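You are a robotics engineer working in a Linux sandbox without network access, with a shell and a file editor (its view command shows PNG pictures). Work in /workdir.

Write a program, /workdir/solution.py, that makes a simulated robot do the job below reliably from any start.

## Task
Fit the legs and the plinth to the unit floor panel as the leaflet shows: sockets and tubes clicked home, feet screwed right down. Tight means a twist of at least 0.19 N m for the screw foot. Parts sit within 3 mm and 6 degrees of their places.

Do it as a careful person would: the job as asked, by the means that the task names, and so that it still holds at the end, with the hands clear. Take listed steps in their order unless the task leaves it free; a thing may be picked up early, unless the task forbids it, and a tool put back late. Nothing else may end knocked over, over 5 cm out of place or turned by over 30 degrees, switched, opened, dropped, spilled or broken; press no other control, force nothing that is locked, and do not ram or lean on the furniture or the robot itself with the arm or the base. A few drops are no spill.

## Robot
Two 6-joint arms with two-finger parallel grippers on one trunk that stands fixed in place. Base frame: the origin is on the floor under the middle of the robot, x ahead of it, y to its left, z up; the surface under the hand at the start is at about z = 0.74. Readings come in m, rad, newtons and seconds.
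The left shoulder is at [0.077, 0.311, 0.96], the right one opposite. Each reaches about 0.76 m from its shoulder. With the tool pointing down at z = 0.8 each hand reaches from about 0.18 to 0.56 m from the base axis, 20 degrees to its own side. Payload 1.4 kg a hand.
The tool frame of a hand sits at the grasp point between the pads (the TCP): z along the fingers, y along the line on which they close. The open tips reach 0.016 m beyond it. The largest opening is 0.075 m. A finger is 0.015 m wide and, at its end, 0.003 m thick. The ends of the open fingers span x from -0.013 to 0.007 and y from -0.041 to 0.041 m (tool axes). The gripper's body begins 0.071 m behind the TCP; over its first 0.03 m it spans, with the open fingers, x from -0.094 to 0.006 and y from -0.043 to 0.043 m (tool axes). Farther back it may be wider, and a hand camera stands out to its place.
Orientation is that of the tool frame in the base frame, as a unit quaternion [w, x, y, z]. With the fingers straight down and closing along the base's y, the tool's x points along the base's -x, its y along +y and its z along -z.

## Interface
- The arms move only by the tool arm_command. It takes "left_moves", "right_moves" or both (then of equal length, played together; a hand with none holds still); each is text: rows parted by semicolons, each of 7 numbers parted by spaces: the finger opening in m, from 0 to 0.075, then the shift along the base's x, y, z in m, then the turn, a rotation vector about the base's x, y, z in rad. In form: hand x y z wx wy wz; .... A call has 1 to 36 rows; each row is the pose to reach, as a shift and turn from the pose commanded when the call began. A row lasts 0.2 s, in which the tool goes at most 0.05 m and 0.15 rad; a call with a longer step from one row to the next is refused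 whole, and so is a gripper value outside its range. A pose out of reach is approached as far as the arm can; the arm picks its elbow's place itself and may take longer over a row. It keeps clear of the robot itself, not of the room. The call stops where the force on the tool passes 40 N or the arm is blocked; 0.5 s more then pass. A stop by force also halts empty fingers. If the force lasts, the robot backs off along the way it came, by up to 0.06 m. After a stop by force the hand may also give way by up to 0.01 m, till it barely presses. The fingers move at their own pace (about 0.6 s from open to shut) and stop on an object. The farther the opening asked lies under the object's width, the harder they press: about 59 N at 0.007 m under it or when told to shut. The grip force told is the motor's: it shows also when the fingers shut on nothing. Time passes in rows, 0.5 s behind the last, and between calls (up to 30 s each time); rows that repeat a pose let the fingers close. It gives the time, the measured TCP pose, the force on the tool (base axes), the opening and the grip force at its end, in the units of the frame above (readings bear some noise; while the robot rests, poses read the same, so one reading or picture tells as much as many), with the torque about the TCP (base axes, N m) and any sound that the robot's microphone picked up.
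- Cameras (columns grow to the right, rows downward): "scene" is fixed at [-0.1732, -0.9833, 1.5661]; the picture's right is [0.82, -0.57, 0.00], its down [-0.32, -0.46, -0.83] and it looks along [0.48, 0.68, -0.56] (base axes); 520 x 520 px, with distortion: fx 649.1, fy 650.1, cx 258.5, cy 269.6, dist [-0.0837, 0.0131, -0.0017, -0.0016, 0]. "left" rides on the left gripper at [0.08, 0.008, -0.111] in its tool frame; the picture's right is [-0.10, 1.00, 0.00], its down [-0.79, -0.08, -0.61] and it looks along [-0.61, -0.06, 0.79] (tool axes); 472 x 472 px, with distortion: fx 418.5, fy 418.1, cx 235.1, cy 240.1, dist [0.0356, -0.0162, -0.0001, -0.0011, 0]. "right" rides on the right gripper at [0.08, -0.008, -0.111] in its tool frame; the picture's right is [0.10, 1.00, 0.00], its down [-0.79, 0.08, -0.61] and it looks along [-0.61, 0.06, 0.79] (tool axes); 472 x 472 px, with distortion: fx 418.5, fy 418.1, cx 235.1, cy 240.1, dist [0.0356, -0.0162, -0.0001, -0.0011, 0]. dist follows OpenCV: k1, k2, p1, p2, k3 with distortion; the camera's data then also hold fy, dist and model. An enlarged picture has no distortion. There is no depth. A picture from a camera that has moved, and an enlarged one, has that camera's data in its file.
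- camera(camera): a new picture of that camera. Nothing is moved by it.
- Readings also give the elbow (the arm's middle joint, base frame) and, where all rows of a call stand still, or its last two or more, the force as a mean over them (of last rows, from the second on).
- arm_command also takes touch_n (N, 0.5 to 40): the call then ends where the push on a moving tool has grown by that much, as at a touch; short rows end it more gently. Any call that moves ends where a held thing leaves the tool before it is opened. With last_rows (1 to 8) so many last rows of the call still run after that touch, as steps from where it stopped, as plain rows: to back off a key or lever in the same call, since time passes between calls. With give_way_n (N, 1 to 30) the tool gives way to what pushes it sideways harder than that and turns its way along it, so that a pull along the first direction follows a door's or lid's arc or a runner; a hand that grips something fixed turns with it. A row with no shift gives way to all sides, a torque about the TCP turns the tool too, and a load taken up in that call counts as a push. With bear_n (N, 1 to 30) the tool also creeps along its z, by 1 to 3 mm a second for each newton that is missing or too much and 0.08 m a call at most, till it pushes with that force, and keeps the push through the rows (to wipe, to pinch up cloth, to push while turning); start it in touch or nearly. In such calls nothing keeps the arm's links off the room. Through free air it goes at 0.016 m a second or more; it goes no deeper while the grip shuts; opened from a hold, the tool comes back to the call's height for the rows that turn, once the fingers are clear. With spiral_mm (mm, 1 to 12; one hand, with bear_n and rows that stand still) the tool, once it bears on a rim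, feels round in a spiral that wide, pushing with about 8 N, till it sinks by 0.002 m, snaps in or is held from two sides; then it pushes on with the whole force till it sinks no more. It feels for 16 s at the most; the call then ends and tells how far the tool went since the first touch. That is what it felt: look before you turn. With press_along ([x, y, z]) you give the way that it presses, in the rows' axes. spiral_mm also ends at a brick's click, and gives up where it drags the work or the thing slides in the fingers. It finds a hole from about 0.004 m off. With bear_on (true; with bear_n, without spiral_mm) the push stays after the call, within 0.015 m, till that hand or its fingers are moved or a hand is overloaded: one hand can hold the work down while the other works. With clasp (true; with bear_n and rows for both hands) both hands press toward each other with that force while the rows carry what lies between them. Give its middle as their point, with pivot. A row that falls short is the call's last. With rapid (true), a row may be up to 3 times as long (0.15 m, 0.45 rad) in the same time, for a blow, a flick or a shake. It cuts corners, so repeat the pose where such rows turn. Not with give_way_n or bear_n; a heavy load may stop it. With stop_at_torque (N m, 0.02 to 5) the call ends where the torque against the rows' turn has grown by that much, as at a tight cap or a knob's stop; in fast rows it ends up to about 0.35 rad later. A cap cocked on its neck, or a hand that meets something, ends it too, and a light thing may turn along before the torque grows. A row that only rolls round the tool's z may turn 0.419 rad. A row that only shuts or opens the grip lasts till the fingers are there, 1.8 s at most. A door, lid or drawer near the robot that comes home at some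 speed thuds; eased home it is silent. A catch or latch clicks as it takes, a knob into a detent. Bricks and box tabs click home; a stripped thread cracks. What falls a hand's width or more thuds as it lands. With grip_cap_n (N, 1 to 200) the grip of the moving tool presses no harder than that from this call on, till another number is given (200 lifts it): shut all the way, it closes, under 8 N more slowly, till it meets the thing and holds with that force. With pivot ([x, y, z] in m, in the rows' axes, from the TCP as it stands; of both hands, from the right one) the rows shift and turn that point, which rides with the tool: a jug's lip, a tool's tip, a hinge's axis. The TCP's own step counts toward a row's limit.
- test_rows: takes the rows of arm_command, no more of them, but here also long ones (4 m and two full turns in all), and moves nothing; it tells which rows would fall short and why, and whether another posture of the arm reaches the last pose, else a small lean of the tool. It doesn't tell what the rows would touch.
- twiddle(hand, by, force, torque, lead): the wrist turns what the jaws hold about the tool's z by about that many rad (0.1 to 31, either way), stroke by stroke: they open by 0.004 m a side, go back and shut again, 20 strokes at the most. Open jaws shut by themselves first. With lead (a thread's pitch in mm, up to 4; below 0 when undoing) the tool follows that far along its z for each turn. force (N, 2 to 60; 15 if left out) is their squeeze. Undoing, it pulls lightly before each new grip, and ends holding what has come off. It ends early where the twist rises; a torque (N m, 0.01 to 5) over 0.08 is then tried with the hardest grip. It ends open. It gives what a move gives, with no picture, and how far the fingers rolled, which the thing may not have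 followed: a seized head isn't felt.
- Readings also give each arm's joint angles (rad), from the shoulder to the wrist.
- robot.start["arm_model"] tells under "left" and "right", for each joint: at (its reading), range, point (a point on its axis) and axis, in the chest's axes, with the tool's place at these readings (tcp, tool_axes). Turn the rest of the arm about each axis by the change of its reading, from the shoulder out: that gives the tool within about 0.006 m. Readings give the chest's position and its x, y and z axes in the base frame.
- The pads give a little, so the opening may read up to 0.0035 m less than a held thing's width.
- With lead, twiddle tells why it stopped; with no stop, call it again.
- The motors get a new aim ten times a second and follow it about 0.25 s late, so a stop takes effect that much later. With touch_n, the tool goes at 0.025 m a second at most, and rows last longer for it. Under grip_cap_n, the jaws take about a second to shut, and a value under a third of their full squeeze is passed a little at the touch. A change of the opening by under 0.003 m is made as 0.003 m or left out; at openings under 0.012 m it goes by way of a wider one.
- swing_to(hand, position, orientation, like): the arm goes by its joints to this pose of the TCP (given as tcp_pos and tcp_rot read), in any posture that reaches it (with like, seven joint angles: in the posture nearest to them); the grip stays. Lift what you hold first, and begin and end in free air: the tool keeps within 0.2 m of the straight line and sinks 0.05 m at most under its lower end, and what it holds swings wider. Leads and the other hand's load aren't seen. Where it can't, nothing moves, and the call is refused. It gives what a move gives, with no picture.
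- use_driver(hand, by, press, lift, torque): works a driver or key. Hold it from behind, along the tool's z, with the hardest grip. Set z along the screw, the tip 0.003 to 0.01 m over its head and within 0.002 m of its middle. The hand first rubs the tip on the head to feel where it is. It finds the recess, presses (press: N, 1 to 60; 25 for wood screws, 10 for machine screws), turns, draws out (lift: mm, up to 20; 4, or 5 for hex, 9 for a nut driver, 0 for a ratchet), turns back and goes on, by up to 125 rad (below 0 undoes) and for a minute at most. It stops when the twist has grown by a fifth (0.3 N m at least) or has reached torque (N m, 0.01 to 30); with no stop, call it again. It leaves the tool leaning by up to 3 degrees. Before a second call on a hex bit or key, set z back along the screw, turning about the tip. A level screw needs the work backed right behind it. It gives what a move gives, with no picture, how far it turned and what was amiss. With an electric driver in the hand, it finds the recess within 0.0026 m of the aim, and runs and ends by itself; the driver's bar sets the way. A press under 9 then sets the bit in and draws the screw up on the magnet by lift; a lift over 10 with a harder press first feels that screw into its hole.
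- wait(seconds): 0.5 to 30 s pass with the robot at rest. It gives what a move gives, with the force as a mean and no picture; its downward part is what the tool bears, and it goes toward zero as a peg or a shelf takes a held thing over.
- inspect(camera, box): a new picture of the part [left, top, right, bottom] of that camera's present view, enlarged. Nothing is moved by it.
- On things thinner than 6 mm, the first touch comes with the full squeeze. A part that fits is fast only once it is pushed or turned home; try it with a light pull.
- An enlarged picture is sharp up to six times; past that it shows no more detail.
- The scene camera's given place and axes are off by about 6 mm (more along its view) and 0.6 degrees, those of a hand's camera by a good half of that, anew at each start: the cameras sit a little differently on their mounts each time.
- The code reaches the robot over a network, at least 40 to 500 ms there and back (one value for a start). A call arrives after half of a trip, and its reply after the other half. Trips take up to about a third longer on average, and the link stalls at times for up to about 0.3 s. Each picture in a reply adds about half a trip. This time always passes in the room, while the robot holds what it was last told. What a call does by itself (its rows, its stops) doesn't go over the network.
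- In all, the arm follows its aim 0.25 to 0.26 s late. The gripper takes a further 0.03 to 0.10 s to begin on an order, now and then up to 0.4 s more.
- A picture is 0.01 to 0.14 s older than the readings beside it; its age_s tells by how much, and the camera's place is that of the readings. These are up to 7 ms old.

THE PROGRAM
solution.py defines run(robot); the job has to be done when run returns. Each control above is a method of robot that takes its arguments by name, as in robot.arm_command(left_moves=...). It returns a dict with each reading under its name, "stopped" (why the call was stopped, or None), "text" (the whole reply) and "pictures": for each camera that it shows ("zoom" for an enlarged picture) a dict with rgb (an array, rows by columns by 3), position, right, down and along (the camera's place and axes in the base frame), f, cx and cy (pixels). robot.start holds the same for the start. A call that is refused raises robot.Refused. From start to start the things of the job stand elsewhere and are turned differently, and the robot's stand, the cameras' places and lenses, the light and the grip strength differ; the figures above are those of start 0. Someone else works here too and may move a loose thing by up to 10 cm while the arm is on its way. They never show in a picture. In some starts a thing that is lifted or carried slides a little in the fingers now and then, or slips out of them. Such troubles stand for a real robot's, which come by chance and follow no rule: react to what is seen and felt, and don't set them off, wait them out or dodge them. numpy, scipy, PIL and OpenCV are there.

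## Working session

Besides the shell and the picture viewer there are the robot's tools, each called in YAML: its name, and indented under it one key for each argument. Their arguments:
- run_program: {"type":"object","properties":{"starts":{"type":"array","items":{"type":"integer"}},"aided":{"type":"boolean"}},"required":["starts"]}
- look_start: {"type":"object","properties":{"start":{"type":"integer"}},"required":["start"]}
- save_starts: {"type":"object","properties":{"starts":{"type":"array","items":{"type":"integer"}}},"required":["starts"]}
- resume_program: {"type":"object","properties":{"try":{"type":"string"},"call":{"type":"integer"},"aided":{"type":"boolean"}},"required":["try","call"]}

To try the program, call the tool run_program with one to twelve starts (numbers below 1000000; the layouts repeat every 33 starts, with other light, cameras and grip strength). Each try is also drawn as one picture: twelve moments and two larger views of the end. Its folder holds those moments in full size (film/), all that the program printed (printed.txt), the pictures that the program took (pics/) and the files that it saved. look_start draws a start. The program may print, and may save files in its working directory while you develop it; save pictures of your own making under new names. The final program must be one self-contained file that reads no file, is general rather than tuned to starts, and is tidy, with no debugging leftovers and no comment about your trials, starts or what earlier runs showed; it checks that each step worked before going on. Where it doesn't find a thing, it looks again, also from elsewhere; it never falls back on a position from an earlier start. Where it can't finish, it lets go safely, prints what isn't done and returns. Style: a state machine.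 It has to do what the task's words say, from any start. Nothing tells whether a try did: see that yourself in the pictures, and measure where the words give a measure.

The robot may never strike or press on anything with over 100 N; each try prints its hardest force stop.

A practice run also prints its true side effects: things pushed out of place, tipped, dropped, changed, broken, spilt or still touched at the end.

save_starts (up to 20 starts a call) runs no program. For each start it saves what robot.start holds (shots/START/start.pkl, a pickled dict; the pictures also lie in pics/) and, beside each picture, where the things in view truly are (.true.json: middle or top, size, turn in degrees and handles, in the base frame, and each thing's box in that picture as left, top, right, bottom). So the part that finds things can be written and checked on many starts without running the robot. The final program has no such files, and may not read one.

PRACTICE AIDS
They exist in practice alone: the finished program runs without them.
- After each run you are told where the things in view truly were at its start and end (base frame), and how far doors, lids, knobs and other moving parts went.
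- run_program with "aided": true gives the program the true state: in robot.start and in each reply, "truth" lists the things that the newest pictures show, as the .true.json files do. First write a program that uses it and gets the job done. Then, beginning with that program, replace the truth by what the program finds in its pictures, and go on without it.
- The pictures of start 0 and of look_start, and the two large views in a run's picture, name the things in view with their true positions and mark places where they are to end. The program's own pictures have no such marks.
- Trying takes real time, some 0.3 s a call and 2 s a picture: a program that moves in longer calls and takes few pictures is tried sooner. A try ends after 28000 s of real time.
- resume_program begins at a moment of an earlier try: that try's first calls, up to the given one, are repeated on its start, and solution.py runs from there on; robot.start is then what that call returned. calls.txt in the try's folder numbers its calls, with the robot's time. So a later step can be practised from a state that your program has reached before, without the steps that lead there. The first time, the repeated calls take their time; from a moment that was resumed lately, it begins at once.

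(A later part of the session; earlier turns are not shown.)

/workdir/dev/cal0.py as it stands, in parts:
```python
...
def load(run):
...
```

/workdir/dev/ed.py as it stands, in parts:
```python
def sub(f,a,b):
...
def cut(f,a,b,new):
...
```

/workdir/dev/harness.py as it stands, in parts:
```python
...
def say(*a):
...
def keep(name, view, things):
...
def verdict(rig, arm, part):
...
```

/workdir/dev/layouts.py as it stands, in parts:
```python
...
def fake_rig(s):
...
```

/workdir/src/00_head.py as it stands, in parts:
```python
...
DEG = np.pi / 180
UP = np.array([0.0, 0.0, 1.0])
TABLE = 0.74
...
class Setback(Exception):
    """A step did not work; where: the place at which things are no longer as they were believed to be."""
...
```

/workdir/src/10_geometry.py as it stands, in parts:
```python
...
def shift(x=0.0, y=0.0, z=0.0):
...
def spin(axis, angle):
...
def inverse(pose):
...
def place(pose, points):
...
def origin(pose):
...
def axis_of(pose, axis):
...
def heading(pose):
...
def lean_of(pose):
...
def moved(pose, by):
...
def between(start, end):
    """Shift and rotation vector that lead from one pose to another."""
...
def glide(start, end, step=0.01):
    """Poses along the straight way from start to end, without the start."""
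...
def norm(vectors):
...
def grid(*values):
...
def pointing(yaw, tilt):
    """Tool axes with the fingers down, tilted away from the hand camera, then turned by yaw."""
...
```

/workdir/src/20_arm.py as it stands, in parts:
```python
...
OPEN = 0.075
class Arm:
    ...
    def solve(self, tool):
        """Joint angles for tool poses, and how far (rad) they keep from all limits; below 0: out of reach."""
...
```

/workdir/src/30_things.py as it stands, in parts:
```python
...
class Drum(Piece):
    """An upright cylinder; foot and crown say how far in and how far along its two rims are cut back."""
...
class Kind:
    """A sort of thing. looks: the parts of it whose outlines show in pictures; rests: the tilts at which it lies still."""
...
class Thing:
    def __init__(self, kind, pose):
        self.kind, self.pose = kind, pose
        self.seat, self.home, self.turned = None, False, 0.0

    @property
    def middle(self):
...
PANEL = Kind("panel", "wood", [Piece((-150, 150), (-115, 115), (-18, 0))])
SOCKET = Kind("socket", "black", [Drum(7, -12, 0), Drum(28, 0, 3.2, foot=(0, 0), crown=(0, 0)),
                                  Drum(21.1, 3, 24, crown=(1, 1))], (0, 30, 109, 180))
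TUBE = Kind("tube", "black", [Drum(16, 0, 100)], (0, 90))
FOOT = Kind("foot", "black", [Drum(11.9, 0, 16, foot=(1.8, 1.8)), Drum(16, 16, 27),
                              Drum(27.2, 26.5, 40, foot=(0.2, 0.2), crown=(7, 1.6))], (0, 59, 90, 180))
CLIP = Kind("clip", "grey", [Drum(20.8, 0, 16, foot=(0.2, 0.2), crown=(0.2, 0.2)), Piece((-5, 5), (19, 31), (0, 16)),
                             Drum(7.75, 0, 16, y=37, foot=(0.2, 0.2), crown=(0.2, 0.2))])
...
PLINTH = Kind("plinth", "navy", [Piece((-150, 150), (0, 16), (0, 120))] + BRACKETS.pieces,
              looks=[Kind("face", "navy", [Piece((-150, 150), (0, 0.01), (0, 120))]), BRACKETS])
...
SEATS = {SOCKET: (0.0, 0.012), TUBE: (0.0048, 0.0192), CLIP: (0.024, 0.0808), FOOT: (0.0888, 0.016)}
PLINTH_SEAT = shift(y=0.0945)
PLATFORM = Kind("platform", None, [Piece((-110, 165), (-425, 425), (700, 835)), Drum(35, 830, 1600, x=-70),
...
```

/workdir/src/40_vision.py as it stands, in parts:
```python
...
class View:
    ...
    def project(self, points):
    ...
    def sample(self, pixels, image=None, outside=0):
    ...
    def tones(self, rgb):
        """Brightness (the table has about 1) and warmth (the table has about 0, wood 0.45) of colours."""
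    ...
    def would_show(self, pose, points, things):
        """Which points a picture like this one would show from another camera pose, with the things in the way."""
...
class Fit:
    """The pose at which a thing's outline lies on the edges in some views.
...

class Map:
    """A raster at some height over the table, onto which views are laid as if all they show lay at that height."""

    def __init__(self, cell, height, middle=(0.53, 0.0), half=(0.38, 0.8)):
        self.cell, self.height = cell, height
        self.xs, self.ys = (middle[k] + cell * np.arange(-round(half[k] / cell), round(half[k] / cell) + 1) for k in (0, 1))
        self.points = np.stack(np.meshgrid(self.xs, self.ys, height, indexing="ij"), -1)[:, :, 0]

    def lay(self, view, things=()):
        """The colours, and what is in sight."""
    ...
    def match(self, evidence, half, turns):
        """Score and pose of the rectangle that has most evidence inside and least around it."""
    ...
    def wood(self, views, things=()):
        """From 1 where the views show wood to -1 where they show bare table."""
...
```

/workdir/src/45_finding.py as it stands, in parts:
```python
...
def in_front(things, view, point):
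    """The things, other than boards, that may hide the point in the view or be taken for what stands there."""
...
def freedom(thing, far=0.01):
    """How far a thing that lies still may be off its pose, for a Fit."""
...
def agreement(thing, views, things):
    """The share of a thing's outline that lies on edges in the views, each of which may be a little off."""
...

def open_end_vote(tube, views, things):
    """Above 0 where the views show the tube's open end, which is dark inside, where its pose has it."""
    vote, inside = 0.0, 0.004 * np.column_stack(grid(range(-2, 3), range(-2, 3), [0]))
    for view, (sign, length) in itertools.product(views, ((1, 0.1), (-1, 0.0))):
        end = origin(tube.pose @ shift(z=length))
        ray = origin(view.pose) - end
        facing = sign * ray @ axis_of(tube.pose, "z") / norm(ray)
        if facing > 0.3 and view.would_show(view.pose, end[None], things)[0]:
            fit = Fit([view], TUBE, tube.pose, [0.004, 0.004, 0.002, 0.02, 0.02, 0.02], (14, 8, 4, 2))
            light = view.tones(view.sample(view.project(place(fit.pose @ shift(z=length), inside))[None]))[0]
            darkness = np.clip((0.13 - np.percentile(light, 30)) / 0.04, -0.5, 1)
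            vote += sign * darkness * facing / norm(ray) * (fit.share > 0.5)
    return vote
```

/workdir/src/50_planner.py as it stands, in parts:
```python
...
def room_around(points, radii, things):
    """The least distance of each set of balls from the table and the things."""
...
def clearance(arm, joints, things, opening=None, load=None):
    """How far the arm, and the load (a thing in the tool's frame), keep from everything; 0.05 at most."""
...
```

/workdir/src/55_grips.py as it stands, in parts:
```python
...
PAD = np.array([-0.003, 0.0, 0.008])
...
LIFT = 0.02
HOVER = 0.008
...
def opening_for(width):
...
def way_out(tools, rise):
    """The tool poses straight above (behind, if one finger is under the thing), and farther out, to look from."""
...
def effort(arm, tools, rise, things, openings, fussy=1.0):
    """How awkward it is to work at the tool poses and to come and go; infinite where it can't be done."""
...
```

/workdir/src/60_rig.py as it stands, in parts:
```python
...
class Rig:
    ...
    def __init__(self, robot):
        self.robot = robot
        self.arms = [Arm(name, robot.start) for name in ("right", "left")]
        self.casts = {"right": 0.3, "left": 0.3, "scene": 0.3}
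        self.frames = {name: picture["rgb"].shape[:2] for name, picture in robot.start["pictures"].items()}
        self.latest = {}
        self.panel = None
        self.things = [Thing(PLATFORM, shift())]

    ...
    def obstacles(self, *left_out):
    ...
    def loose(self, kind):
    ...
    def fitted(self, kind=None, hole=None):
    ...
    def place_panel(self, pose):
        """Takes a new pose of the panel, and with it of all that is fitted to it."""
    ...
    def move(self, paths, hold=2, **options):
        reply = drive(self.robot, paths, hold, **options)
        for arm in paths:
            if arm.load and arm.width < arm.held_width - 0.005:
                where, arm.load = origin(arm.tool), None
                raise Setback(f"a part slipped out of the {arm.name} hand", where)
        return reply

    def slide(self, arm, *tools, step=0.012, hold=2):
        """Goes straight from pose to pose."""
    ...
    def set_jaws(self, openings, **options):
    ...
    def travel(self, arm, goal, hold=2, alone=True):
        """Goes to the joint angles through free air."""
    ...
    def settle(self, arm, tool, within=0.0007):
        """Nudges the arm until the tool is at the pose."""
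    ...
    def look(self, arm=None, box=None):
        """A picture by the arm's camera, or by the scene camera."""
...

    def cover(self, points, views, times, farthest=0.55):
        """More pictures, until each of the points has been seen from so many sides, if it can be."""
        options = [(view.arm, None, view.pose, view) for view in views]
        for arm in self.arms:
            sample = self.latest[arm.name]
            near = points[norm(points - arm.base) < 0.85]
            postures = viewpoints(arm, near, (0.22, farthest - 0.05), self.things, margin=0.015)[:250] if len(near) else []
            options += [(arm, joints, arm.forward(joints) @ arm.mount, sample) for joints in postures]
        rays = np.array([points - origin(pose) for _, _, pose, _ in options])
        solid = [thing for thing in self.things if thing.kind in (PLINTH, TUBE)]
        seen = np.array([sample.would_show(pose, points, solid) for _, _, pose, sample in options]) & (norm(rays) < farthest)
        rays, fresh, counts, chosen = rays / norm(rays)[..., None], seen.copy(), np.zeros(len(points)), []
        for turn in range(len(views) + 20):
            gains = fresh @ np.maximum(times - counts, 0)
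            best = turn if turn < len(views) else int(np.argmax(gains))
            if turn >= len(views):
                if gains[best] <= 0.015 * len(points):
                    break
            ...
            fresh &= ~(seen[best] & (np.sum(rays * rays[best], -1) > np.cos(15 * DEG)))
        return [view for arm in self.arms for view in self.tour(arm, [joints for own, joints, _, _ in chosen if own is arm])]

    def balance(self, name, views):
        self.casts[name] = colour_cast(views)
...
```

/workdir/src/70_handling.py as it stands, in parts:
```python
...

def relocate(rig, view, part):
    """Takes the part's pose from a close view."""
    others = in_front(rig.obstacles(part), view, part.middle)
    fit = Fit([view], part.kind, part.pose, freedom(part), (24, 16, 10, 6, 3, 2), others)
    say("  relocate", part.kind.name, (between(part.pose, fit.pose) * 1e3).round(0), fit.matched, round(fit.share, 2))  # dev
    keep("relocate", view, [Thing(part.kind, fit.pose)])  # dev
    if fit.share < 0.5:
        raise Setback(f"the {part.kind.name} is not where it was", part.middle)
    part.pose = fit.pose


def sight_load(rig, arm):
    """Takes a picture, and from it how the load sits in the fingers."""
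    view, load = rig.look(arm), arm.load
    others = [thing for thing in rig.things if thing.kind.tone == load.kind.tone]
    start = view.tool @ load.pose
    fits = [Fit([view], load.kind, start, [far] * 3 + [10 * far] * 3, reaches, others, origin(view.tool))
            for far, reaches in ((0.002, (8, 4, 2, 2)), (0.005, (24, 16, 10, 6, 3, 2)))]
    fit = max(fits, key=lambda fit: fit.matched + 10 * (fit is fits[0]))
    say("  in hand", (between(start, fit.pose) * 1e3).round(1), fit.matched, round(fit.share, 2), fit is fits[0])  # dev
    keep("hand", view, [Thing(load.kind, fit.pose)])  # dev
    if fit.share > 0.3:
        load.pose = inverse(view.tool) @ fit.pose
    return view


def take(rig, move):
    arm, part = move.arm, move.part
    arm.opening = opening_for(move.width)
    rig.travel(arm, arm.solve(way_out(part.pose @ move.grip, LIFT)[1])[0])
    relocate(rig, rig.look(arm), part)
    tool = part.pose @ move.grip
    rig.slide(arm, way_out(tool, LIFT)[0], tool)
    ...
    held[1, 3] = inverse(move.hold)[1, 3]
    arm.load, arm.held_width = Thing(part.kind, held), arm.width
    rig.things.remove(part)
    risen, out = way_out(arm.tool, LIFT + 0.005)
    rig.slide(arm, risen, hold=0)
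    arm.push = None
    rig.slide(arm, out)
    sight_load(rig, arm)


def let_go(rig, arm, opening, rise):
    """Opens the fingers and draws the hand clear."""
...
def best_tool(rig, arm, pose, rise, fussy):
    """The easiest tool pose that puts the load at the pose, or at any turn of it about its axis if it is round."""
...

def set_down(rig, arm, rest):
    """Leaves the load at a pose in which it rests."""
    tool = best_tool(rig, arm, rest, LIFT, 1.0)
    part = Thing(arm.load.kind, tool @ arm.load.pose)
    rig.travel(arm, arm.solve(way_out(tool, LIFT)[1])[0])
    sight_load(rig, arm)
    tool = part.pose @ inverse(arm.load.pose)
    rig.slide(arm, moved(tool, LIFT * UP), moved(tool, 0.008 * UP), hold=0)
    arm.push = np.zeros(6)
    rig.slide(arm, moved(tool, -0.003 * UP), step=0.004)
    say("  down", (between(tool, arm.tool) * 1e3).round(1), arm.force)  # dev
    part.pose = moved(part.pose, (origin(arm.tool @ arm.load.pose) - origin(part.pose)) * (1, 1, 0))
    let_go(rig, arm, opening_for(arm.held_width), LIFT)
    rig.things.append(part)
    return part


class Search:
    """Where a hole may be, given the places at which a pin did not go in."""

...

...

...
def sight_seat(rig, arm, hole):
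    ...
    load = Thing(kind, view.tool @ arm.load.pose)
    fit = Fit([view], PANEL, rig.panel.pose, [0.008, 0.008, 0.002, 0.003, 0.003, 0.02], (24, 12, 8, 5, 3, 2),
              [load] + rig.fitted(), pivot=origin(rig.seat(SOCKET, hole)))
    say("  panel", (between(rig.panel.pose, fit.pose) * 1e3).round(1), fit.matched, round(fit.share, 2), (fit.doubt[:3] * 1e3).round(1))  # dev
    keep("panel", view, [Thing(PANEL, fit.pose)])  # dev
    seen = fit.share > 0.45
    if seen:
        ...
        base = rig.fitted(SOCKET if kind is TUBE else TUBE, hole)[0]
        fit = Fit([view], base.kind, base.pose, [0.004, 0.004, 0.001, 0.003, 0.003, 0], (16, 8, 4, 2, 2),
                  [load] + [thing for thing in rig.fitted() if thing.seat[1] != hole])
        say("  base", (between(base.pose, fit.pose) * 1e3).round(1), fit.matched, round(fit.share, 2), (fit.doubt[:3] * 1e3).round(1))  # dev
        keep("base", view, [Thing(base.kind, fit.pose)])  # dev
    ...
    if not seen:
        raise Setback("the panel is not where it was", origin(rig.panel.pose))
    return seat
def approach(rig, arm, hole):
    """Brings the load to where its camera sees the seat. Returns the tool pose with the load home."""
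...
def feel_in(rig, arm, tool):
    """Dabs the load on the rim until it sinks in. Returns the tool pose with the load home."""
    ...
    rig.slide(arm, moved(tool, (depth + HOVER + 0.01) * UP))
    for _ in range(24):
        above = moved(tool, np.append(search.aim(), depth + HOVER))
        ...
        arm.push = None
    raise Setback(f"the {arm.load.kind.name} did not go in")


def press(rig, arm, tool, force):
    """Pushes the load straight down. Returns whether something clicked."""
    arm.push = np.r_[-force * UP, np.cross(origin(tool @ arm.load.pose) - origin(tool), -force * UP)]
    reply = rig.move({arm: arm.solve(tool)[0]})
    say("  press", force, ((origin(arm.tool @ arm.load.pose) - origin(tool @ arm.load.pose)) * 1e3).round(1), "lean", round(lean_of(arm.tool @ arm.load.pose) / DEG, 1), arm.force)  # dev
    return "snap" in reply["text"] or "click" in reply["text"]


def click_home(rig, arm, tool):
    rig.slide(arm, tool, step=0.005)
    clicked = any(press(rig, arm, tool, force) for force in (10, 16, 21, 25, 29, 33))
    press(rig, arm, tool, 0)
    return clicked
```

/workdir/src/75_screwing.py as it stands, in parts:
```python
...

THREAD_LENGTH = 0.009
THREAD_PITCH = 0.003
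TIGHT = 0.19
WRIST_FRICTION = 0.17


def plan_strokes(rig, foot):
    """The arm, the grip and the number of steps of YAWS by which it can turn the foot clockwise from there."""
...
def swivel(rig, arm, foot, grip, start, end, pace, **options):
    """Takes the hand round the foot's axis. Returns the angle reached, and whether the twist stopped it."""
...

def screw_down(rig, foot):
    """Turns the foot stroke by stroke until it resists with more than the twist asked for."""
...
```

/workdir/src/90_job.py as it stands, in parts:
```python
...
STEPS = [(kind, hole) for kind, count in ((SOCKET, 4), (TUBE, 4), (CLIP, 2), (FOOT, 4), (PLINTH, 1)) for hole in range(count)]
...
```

```bash
cd /workdir && grep -h "heard" runs/022_start0/trace.txt | head -3 | cut -c1-250; python3 - <<'E'
import pickle
L=pickle.load(open('/workdir/runs/022_start0/log.pkl','rb'))
for n,kw,d in L:
    if 'heard' in d['text']: print(d['text'][-700:]); print([k for k in d]); break
E
cat /tmp/p.py; head -30 runs/022_start0/calls.txt | cut -c1-150 | tail -3; ls -l --time-style=full-iso runs/022_start0/solution.py runs/022_start0/trace.txt
```

```text
[166 274s]   ! arm_command None | heard: snap
[225 371s]   ! arm_command None | heard: snap
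[251 412s]   ! arm_command None | heard: snap
_gripper_width: 0.0407
left_gripper_force: 58.5
left_joint angles: [0.403, 1.115, 0.0, 0.901, 0.878, 1.581, 0.072]
left_elbow: [0.2961, 0.1991, 1.076]
right_tcp_pos: [0.2563, -0.3901, 1.0232]
right_tcp_rot: [0.088, 0.188, 0.978, -0.014]
right_force: [-2.0, -1.2, -2.7]
right_mean force: [-1.43, -1.08, -3.84]
right_ft_torque: [0.01, -0.08, 0.06]
right_gripper_width: 0.0125
right_gripper_force: 0.0
right_joint angles: [-0.431, -0.192, 0.0, 1.81, 1.347, 1.557, -0.051]
right_elbow: [0.0322, -0.287, 1.2187]
left joints allow a turn about the tool's z of: [2.094, -1.92]
chest position: [-0.0005, -0.0001, 0.96]
chest axes: [[1.0, 0.0, 0.0004], [0.0, 1.0, 0.0001], [-0.0004, -0.0001, 1.0]]
heard: snap
['stopped', 'text', 'clock', 'left_tcp_pos', 'left_tcp_rot', 'left_force', 'left_mean force', 'left_ft_torque', 'left_gripper_width', 'left_gripper_force', 'left_joint angles', 'left_elbow', 'right_tcp_pos', 'right_tcp_rot', 'right_force', 'right_mean force', 'right_ft_torque', 'right_gripper_width', 'right_gripper_force', 'right_joint angles', 'right_elbow', "left joints allow a turn about the tool's z of", 'chest position', 'chest axes', 'heard', 'truth']
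exec(open('/workdir/dev/lib.py').read()); exec(open('/workdir/dev/layouts.py').read())
rng=np.random.default_rng(0)
for s in map(int,sys.argv[1:]):
    rig=fake_rig(s); panel=rig.things[2].pose; out=[]; t0=time.process_time()
    for t in rig.things:
        if t.kind is TUBE and lean_of(t.pose)>1 and rng.random()<.5: t.pose=t.pose@shift(z=.1)@spin('x',np.pi)
    for kind in (SOCKET,TUBE,CLIP,FOOT):
        for h in range(2 if kind is CLIP else 4):
            seat=panel@shift(*HOLES[h])@shift(z=SEATS[kind][0]); o=kind.name[0].upper()
            for k in range(5):
                parts=[t for t in rig.things if t.kind is kind and not hasattr(t,'done')]
                if not parts: o+='-'; break
                try: m=plan_move(rig.arms,parts,seat,panel,rig.things)
                except Setback: o+='FAIL'; break
                o+=f'{m.arm.name[0]}{lean_of(m.part.pose@m.grip@spin("x",np.pi))/DEG:.0f}'; m.part.pose=m.end.pose
                if m.final: m.part.done=1; o+=f'>{lean_of(m.grip@spin("x",np.pi))/DEG:.0f}'; break
            out.append(o)
    print(s,f'{time.process_time()-t0:.0f}s',' '.join(out),flush=True)
28 38.2 s inspect
29 40.9 s arm_command
30 41.2 s inspect
-rw-r--r-- 1 agent agent 84828 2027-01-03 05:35:41.112358204 +0000 runs/022_start0/solution.py
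-rw-r--r-- 1 agent agent 14939 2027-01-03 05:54:06.126650109 +0000 runs/022_start0/trace.txt
```

```bash
cd /workdir && cat > /tmp/e.py <<'E'
exec(open('/workdir/dev/ed.py').read())
# ---- vision: a fit that tries near and far
sub('40_vision.py','''class Map:
''','''def best_fit(view, kind, start, spread, others=(), pivot=None):
    """A Fit from close by, unless one from farther off explains clearly more of the picture."""
    near = Fit([view], kind, start, spread, (8, 4, 2, 2), others, pivot)
    far = [Fit([view], kind, start, 2.5 * np.array(spread), reaches + (16, 10, 6, 3, 2), others, pivot)
           for reaches in ((24,), (48, 36, 24))]
    return max([near] + far, key=lambda fit: fit.matched + 10 * (fit is near))


class Map:
''')
# ---- rig
sub('60_rig.py','''        self.panel = None
''','''        self.panel, self.clicks = None, 0
''')
sub('60_rig.py','''        for arm in paths:
            if arm.load and''','''        self.clicks += "snap" in reply["text"] or "click" in reply["text"]
        for arm in paths:
            if arm.load and''')
sub('60_rig.py','''    def cover(self, points, views, times, farthest=0.55):
        """More pictures, until each of the points has been seen from so many sides, if it can be."""
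        options = [(view.arm, None, view.pose, view) for view in views]
        for arm in self.arms:
''','''    def cover(self, points, views, times, arms, worth=0.015, farthest=0.55):
        """More pictures, until each of the points has been seen from so many sides, or no picture is worth while."""
        options = [(view.arm, None, view.pose, view) for view in views]
        for arm in arms:
''')
sub('60_rig.py','gains[best] <= 0.015 * len(points)','gains[best] <= worth * len(points)')
sub('60_rig.py','return [view for arm in self.arms for view','return [view for arm in arms for view')
sub('60_rig.py','''    def balance(''','''    def find_panel(self, arms):
        """Takes the panel's pose afresh from wide views."""
        half, views = PANEL.pieces[0].half[:2], []
        table = Map(0.004, TABLE + 0.018, origin(self.panel.pose), (0.33, 0.33))
        for around, times in ((0.0, 1), (0.1, 2)):
            points = np.column_stack(grid(*np.linspace(-half - around, half + around, 6).T, [0]))
            views += self.cover(place(self.panel.pose, points), views, times, arms, 0.08)
            rough = table.match(table.wood(views), half, heading(self.panel.pose) + np.arange(-40, 41, 2) * DEG)[1]
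            rough = moved(rough, table.height * UP)
            legs = [Thing(part.kind, rough @ inverse(self.panel.pose) @ part.pose) for part in self.fitted()]
            found = Thing(PANEL, Fit(views, PANEL, rough, [0.01, 0.01, 0, 0, 0, 0.04], (16, 10, 6, 4, 3), legs).pose)
            say("  find_panel", len(views), (between(self.panel.pose, found.pose) * 1e3).round(1), round(agreement(found, views, legs), 2))  # dev
            for view in views: keep(f"wide{views.index(view)}", view, [found])  # dev
            if agreement(found, views, legs) > 0.45:
                return self.place_panel(found.pose)
        raise Setback("the panel is not in sight")

    def balance(''')
# ---- handling
cut('70_handling.py','def relocate','def take','''def relocate(rig, view, part):
    """Takes the part's pose from a close view."""
    others = in_front(rig.obstacles(part), view, part.middle)
    fit = best_fit(view, part.kind, part.pose, freedom(part, 0.004), others)
    say("  relocate", part.kind.name, (between(part.pose, fit.pose) * 1e3).round(0), fit.matched, round(fit.share, 2))  # dev
    keep("relocate", view, [Thing(part.kind, fit.pose)])  # dev
    if fit.share < 0.5:
        raise Setback(f"the {part.kind.name} is not where it was", part.middle)
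    part.pose = fit.pose


def sight_load(rig, arm):
    """Takes a picture, and from it how the load sits in the fingers."""
    view, load = rig.look(arm), arm.load
    others = [thing for thing in rig.things if thing.kind.tone == load.kind.tone]
    start = view.tool @ load.pose
    fit = best_fit(view, load.kind, start, [0.002] * 3 + [0.02] * 3, others, origin(view.tool))
    say("  in hand", (between(start, fit.pose) * 1e3).round(1), fit.matched, round(fit.share, 2))  # dev
    keep("hand", view, [Thing(load.kind, fit.pose)])  # dev
    if fit.share > 0.3:
        load.pose = inverse(view.tool) @ fit.pose
    return view


''')
sub('70_handling.py','''def take(rig, move):
    arm, part = move.arm, move.part
''','''def take(rig, move):
    """Picks the part up. Returns False, with the part left alone, if a close look shows a tube to lie the other way."""
    arm, part = move.arm, move.part
''')
sub('70_handling.py','''    relocate(rig, rig.look(arm), part)
    tool''','''    view = rig.look(arm)
    relocate(rig, view, part)
    if part.kind is TUBE and tell_ends(part, [view], rig.obstacles(part)):
        return False
    tool''')
sub('70_handling.py','''    arm.load, arm.held_width = Thing(part.kind, held), arm.width
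    rig.things.remove(part)
''','''    rig.things.remove(part)
    arm.load, arm.held_width, part.pose = part, arm.width, held
''')
sub('70_handling.py','''    rig.slide(arm, out)
    sight_load(rig, arm)
''','''    rig.slide(arm, out)
    sight_load(rig, arm)
    return True
''')
cut('70_handling.py','def set_down','class Search','''def set_down(rig, arm, rest):
    """Leaves the load at a pose in which it rests."""
    tool, part = best_tool(rig, arm, rest, LIFT, 1.0), arm.load
    rest = tool @ part.pose
    rig.travel(arm, arm.solve(way_out(tool, LIFT)[1])[0])
    sight_load(rig, arm)
    tool = rest @ inverse(part.pose)
    rig.slide(arm, moved(tool, LIFT * UP), moved(tool, 0.008 * UP), hold=0)
    arm.push = np.zeros(6)
    rig.slide(arm, moved(tool, -0.003 * UP), step=0.004)
    say("  down", (between(tool, arm.tool) * 1e3).round(1), arm.force)  # dev
    part.pose = moved(rest, (origin(arm.tool @ part.pose) - origin(rest)) * (1, 1, 0))
    rig.things.append(part)
    let_go(rig, arm, opening_for(arm.held_width), LIFT)


''')
sub('70_handling.py','''    fit = Fit([view], PANEL, rig.panel.pose, [0.008, 0.008, 0.002, 0.003, 0.003, 0.02], (24, 12, 8, 5, 3, 2),
              [load] + rig.fitted(), pivot=origin(rig.seat(SOCKET, hole)))
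''','''    fit = best_fit(view, PANEL, rig.panel.pose, [0.003, 0.003, 0.001, 0.001, 0.001, 0.008], [load] + rig.fitted(),
                   origin(rig.seat(SOCKET, hole)))
''')
sub('70_handling.py','seen = fit.share > 0.45','seen = fit.share > 0.45 and fit.matched > 20')
sub('70_handling.py','''        fit = Fit([view], base.kind, base.pose, [0.004, 0.004, 0.001, 0.003, 0.003, 0], (16, 8, 4, 2, 2),
                  [load] + [thing for thing in rig.fitted() if thing.seat[1] != hole])
''','''        fit = best_fit(view, base.kind, base.pose, [0.003, 0.003, 0.0007, 0.002, 0.002, 0],
                       [load] + [thing for thing in rig.fitted() if thing.seat[1] != hole])
''')
sub('70_handling.py','raise Setback("the panel is not where it was", origin(rig.panel.pose))','raise Setback("the panel is not where it was")')
sub('70_handling.py','for _ in range(24):','for _ in range(12):')
sub('70_handling.py','''    raise Setback(f"the {arm.load.kind.name} did not go in")
''','''    raise Setback(f"the {arm.load.kind.name} did not go in")
''')
cut('70_handling.py','def press',None,'''def press(rig, arm, tool, force):
    """Pushes the load straight down."""
    arm.push = np.r_[-force * UP, np.cross(origin(tool @ arm.load.pose) - origin(tool), -force * UP)]
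    rig.move({arm: arm.solve(tool)[0]})
    say("  press", force, ((origin(arm.tool @ arm.load.pose) - origin(tool @ arm.load.pose)) * 1e3).round(1), "lean", round(lean_of(arm.tool @ arm.load.pose) / DEG, 1), arm.force)  # dev


def insert(rig, arm, hole):
    """Brings the load to its seat and lets go of it there; a foot is left standing on its thread."""
    part, clicks = arm.load, rig.clicks
    kind, depth = part.kind, SEATS[part.kind][1]
    tool = feel_in(rig, arm, approach(rig, arm, hole))
    short = THREAD_LENGTH * (kind is FOOT)
    if kind in (CLIP, FOOT):
        rig.slide(arm, moved(tool, (short - 0.003) * UP), step=0.008)
        say("  lowered", (between(tool, arm.tool) * 1e3).round(1), arm.force)  # dev
        seated = arm.tool[2, 3] < tool[2, 3] + short + 0.004
    else:
        rig.slide(arm, tool, step=0.005)
        for force in (10, 16, 21, 25, 29, 33):
            if rig.clicks == clicks:
                press(rig, arm, tool, force)
        press(rig, arm, tool, 0)
        seated = rig.clicks > clicks
    if not seated:
        rig.slide(arm, moved(tool, (depth + HOVER) * UP), step=0.008)
        raise Setback(f"the {kind.name} did not go home")
    seat = rig.seat(kind, hole)
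    part.pose = moved(seat @ spin("z", heading(inverse(seat) @ arm.tool @ part.pose)), short * UP)
    part.seat, part.home = (kind, hole), kind is not FOOT
    rig.things.append(part)
    let_go(rig, arm, opening_for(arm.held_width), LIFT if kind is FOOT else depth + HOVER)
    verdict(rig, arm, part)  # dev
''')
sub('30_things.py','''        self.seat, self.home, self.turned = None, False, 0.0
''','''        self.seat, self.home, self.turned, self.vote = None, False, 0.0, 0.0
''')
cut('45_finding.py','def open_end_vote',None,'''def tell_ends(tube, views, things):
    """Votes on which end of the tube is the open one, dark inside. Returns whether its pose had to be reversed."""
    inside = 0.004 * np.column_stack(grid(range(-2, 3), range(-2, 3), [0]))
    for view, (sign, length) in itertools.product(views, ((1, 0.1), (-1, 0.0))):
        end = origin(tube.pose @ shift(z=length))
        ray = origin(view.pose) - end
        facing = sign * ray @ axis_of(tube.pose, "z") / norm(ray)
        if facing > 0.3 and view.would_show(view.pose, end[None], things)[0]:
            fit = Fit([view], TUBE, tube.pose, [0.004, 0.004, 0.002, 0.02, 0.02, 0.02], (14, 8, 4, 2))
            light = view.tones(view.sample(view.project(place(fit.pose @ shift(z=length), inside))[None]))[0]
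            darkness = np.clip((0.13 - np.percentile(light, 30)) / 0.04, -0.5, 1)
            tube.vote += sign * darkness * facing / norm(ray) * (fit.share > 0.5)
    say("  ends", tube.middle.round(2), round(tube.vote, 1))  # dev
    reversed_ = tube.vote < 0
    if reversed_:
        tube.pose, tube.vote = tube.pose @ shift(z=0.1) @ spin("x", np.pi), -tube.vote
    return reversed_
''')
# ---- screwing
sub('75_screwing.py','''THREAD_LENGTH = 0.009
THREAD_PITCH = 0.003
TIGHT = 0.19
WRIST_FRICTION = 0.17
''','''TIGHT = 0.19
WRIST_FRICTION = 0.17
''')
sub('30_things.py','''PLINTH_SEAT = ''','''THREAD_LENGTH, THREAD_PITCH = 0.009, 0.003
PLINTH_SEAT = ''')
cut('75_screwing.py','def screw_down',None,'''def turn_on(rig, arm, foot, grip, stroke):
    """One stroke with the foot held, slow toward the end of the thread. Returns the angle reached."""
    free = 2 * np.pi * (THREAD_LENGTH / THREAD_PITCH - 0.15) - foot.turned
    angle, stopped = 0.0, False
    while angle > 8 * DEG - stroke and not foot.home:
        fast = free + angle > 10 * DEG
        end, pace, limit = (-min(stroke, free), 7 * DEG, 0.45) if fast else (-stroke, 2.5 * DEG, 0.25)
        angle, stopped = swivel(rig, arm, foot, grip, angle, end, pace, stop_at_torque=limit)
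        say("  stroke", round(-angle / DEG), "of", round(foot.turned / DEG), stopped, arm.torque, ((origin(arm.tool @ inverse(grip)) - origin(foot.pose)) * 1e3).round(1))  # dev
        if stopped or arm.torque[2] > WRIST_FRICTION + 0.1:
            start = angle
            for ahead in (2, 3.5, 5):
                if not foot.home:
                    angle = swivel(rig, arm, foot, grip, angle, start - ahead * DEG, 2 * DEG)[0]
                    foot.home = arm.torque[2] > WRIST_FRICTION + 1.5 * TIGHT
                    say("  check", arm.torque, round(-angle / DEG, 1), foot.home)  # dev
        elif end == -stroke:
            break
    return angle


def screw_down(rig, foot):
    """Turns the foot stroke by stroke until it resists with more than the twist asked for. Returns the arm used."""
    arm, grip, stroke = plan_strokes(rig, foot)
    say("  strokes", arm.name, round(stroke / DEG), "tilt", round(lean_of(grip @ spin("x", np.pi)) / DEG))  # dev
    arm.opening = OPEN
    rig.travel(arm, arm.solve(way_out(foot.pose @ grip, LIFT)[1])[0])
    view, tube = rig.look(arm), rig.fitted(TUBE, foot.seat[1])[0]
    fit = best_fit(view, FOOT, foot.pose, [0.003, 0.003, 0.0007, 0.002, 0.002, 0],
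                   [thing for thing in rig.obstacles(foot, tube) if thing.kind.tone == "black"])
    say("  foot", (between(foot.pose, fit.pose) * 1e3).round(1), fit.matched, round(fit.share, 2))  # dev
    keep("foot", view, [Thing(FOOT, fit.pose)])  # dev
    if fit.share < 0.4:
        rig.things.remove(foot)
        raise Setback("the foot is not in its tube", tube.middle)
    rig.place_panel(moved(rig.panel.pose, (origin(fit.pose) - origin(foot.pose)) * (1, 1, 0)))
    rig.slide(arm, way_out(foot.pose @ grip, LIFT)[0], foot.pose @ grip)
    while not foot.home:
        rig.settle(arm, foot.pose @ grip, 0.0025)
        arm.push = np.zeros(6)
        rig.set_jaws({arm: 0.0})
        if abs(arm.width - 0.0535) > 0.004 or foot.turned > 4 * np.pi * THREAD_LENGTH / THREAD_PITCH:
            let_go(rig, arm, OPEN, LIFT)
            raise Setback("the foot does not screw down")
        arm.push = np.r_[-3 * UP, np.cross(origin(foot.pose) - origin(arm.tool), -3 * UP)]
        angle = turn_on(rig, arm, foot, grip, stroke - 6 * DEG)
        foot.turned -= angle
        left = max(THREAD_LENGTH - THREAD_PITCH * foot.turned / (2 * np.pi), 0) * (not foot.home)
        foot.pose[2, 3] = rig.seat(*foot.seat)[2, 3] + left
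        rig.set_jaws({arm: OPEN})
        arm.push = None
        if not foot.home:
            swivel(rig, arm, foot, grip, angle, 0.0, 7 * DEG)
    rig.slide(arm, *way_out(arm.tool, LIFT))
    return arm
''')
E
python3 /tmp/e.py
cat > src/80_plinth.py <<'E'
# ---------------------------------------------------------------- hanging the plinth

PINS = np.array([(-0.105, -0.0095, 0.0263), (0.105, -0.0095, 0.0263)])
PIN_DEPTH = 0.0137
EYE = np.array([(0, 0.037, 0.016)])
LEG = Kind("leg", "black", SOCKET.pieces[1:] + [Drum(16, 40, 116), Drum(27.2, 115.3, 128.8, foot=(0.2, 0.2), crown=(7, 1.6))])


def grips_at_end(side):
    """Grips on one end of the plinth, with their widths and drawbacks. The hand may come askew, to reach farther."""
    heights, tilts, skews = grid([0.07, 0.08, 0.09, 0.105], np.arange(40, 86, 5) * DEG, np.arange(0, 56, 5) * DEG)
    overlap = 0.022 - 0.013 * skews
    bite = (overlap + 0.016 * np.sin(skews)) / np.cos(skews)
    poses = (shift(side * (0.15 - bite / 2), 0.008, heights) @ spin("z", np.pi / 2 + side * (np.pi / 2 - skews))
             @ shift(overlap / 2) @ pointing(0, tilts) @ shift(0.011, 0, -0.0165))
    return poses, 0.016 * np.cos(skews) + bite * np.sin(skews), 5 * skews ** 2


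def grips_on_top():
    turns, tilts = grid([0, np.pi], np.arange(-20, 61, 5) * DEG)
    return shift(0, 0.008, 0.104) @ pointing(turns, tilts) @ shift(*-PAD), np.full(len(tilts), 0.016), 4 + tilts ** 2


def plinth_way(start, end, things):
    """Poses that lead from over one pose of the plinth to over another, as low as the things allow."""
    skin = np.column_stack(grid(np.linspace(-0.15, 0.15, 21), (-0.012, 0.016), (0.005, 0.06, 0.12)))
    for height in (TABLE + 0.045, TABLE + 0.165):
        first, last = (moved(pose, (height - pose[2, 3]) * UP) for pose in (start, end))
        way = np.concatenate([first[None], glide(first, last, 0.015)])
        if room_around(place(way, skin), 0, [thing for thing in things if thing.kind is FOOT]).min() > 0.003:
            break
    return way


class Carry:
    """The easiest way for one hand or both to bring the plinth from one pose to another, and the doing of it."""

    def __init__(self, rig, start, end, final):
        self.rig, self.goal, self.final = rig, end, final
        things = [thing for thing in rig.things if thing.kind is not PLINTH]
        self.way = plinth_way(start, end @ shift(y=0.012 * final), things)
        right, left = rig.arms
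        self.cost, self.grips, self.widths = np.inf, {}, {}
        for team in ({right: grips_at_end(1), left: grips_at_end(-1)}, {right: grips_on_top()}, {left: grips_on_top()}):
            total, grips, widths = 0.0, {}, {}
            for arm, (poses, spans, drawbacks) in team.items():
                costs = drawbacks + sum(effort(arm, pose @ poses, 0.0, things + [Thing(PLINTH, pose)], spans + 0.014, 0)
                                        for pose in (start, end))
                if final and len(team) > 1:
                    eye = place(inverse(poses @ arm.mount), PINS[[arm is right]] - 0.02 * UP)[:, 0]
                    costs += 1.0 * (np.abs(eye[:, :2]).max(1) > 0.52 * eye[:, 2])
                able = np.flatnonzero(costs < np.inf)
                joints, room = arm.solve(self.way[:, None] @ poses[able])
                gaps = clearance(arm, joints, things, spans[able])
                costs[able[(room.min(0) < 0.02) | (gaps.min(0) < 0.002)]] = np.inf
                total, grips[arm], widths[arm] = total + costs.min(), poses[np.argmin(costs)], spans[np.argmin(costs)]
            if total < self.cost:
                self.cost, self.grips, self.widths = total, grips, widths


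def plan_carry(rig, plinth):
    """The first Carry toward the plinth's seat: straight there, or to a rest on the panel for a new grip."""
    seat = rig.seat(PLINTH, 0)
    direct = Carry(rig, plinth.pose, seat, True)
    ways = [(direct.cost, direct)]
    rests = [shift(x, 0.097) for x in (-0.03, 0.03)] + [shift(y=y) @ spin("z", -np.pi / 2) for y in (-0.04, 0, 0.04)]
    for rest in rig.panel.pose @ np.array(rests) if direct.cost > 8 else ():
        first = Carry(rig, plinth.pose, rest, False)
        if first.cost < np.inf:
            ways.append((first.cost + Carry(rig, rest, seat, True).cost, first))
    cost, carry = min(ways, key=lambda way: way[0])
    if cost == np.inf:
        raise Setback("the plinth cannot be brought to its seat")
    return carry
E
cat > /tmp/q.py <<'E'
exec(open('/workdir/dev/lib.py').read()); exec(open('/workdir/dev/layouts.py').read())
def desc(c):
    return ' | '.join(f"{a.name} h{g[2,3]:.3f} t{lean_of(g@spin('x',np.pi))/DEG:.0f} m{np.degrees(np.arcsin(abs(g[0,1]))):.0f}" for a,g in c.grips.items())+f' cost {c.cost:.1f} z{c.way[0,2,3]:.2f}'
for s in (map(int,sys.argv[1:]) if sys.argv[1:] else range(33)):
    rig=fake_rig(s); rig.panel=[t for t in rig.things if t.kind is PANEL][0]
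    pl=rig.loose(PLINTH)[0]; t0=time.time()
    rig.things=[t for t in rig.things if t.kind not in SEATS]+[Thing(k,rig.seat(k,h)) for k,h in STEPS[:-1]]
    try:
        c=plan_carry(rig,pl); o=desc(c)
        if not c.final: pl.pose=c.goal; o+=f' REST {origin(inverse(rig.panel.pose)@c.goal).round(2)} => '+desc(plan_carry(rig,pl))
    except Setback: o='FAIL'
    print(s,o,f'{time.time()-t0:.1f}s')
E
sed -i 's/PINS\[\[arm is right\]\]/PINS[[int(arm is right)]]/' src/80_plinth.py; python3 /tmp/q.py
```

```text
0 right h0.097 t80 m30 | left h0.075 t70 m20 cost 4.3 z0.79 0.6s
1 right h0.100 t70 m35 | left h0.075 t70 m10 cost 4.4 z0.79 0.7s
2 right h0.067 t65 m30 | left h0.067 t65 m30 cost 4.3 z0.79 0.5s
3 right h0.097 t80 m40 | left h0.090 t55 m5 cost 6.4 z0.79 0.9s
4 right h0.067 t65 m20 | left h0.067 t65 m20 cost 2.5 z0.79 0.6s
5 right h0.070 t55 m25 | left h0.069 t60 m5 cost 2.2 z0.79 0.9s
6 right h0.067 t65 m10 | left h0.067 t65 m30 cost 2.8 z0.79 0.7s
7 right h0.069 t60 m10 | left h0.077 t65 m20 cost 2.2 z0.79 0.8s
8 right h0.067 t65 m25 | left h0.075 t70 m15 cost 2.7 z0.79 0.6s
9 right h0.072 t50 m15 | left h0.075 t70 m25 cost 2.6 z0.79 0.7s
10 right h0.072 t50 m5 | left h0.097 t80 m35 cost 4.2 z0.79 0.9s
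11 right h0.067 t65 m30 | left h0.075 t70 m15 cost 3.0 z0.79 0.7s
12 FAIL 6.3s
13 right h0.067 t65 m35 | left h0.069 t60 m10 cost 3.7 z0.79 0.8s
14 right h0.067 t65 m10 | left h0.067 t65 m30 cost 3.2 z0.79 0.7s
15 FAIL 1.7s
16 right h0.076 t40 m10 | left h0.097 t80 m30 cost 3.7 z0.79 0.8s
17 right h0.069 t60 m20 | left h0.075 t70 m10 cost 2.2 z0.79 0.8s
18 right h0.069 t60 m25 | left h0.072 t50 m5 cost 2.4 z0.79 0.9s
19 right h0.100 t70 m40 | left h0.075 t70 m20 cost 6.7 z0.79 0.4s
20 right h0.069 t60 m10 | left h0.069 t60 m20 cost 2.1 z0.79 0.9s
21 right h0.097 t80 m30 | left h0.090 t55 m10 cost 3.7 z0.79 0.8s
22 right h0.067 t65 m30 | left h0.069 t60 m10 cost 3.0 z0.79 0.7s
23 right h0.067 t65 m30 | left h0.075 t70 m15 cost 2.9 z0.79 0.6s
24 right h0.077 t65 m20 | left h0.067 t65 m25 cost 2.7 z0.79 0.7s
25 right h0.097 t80 m40 | left h0.070 t55 m5 cost 6.6 z0.79 0.7s
26 right h0.090 t55 m5 | left h0.097 t80 m40 cost 6.8 z0.79 0.7s
27 right h0.097 t80 m15 | left h0.100 t70 m25 cost 2.6 z0.91 REST [-0.  0.  0.] => left h0.109 t30 m0 cost 4.6 z0.91 7.5s
28 right h0.076 t40 m10 | left h0.075 t70 m25 cost 2.4 z0.79 0.8s
29 right h0.069 t60 m15 | left h0.097 t80 m25 cost 3.9 z0.79 0.6s
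30 right h0.072 t50 m20 | left h0.072 t50 m5 cost 1.9 z0.79 0.9s
31 FAIL 1.7s
32 right h0.067 t65 m15 | left h0.097 t80 m35 cost 4.6 z0.79 0.6s
```

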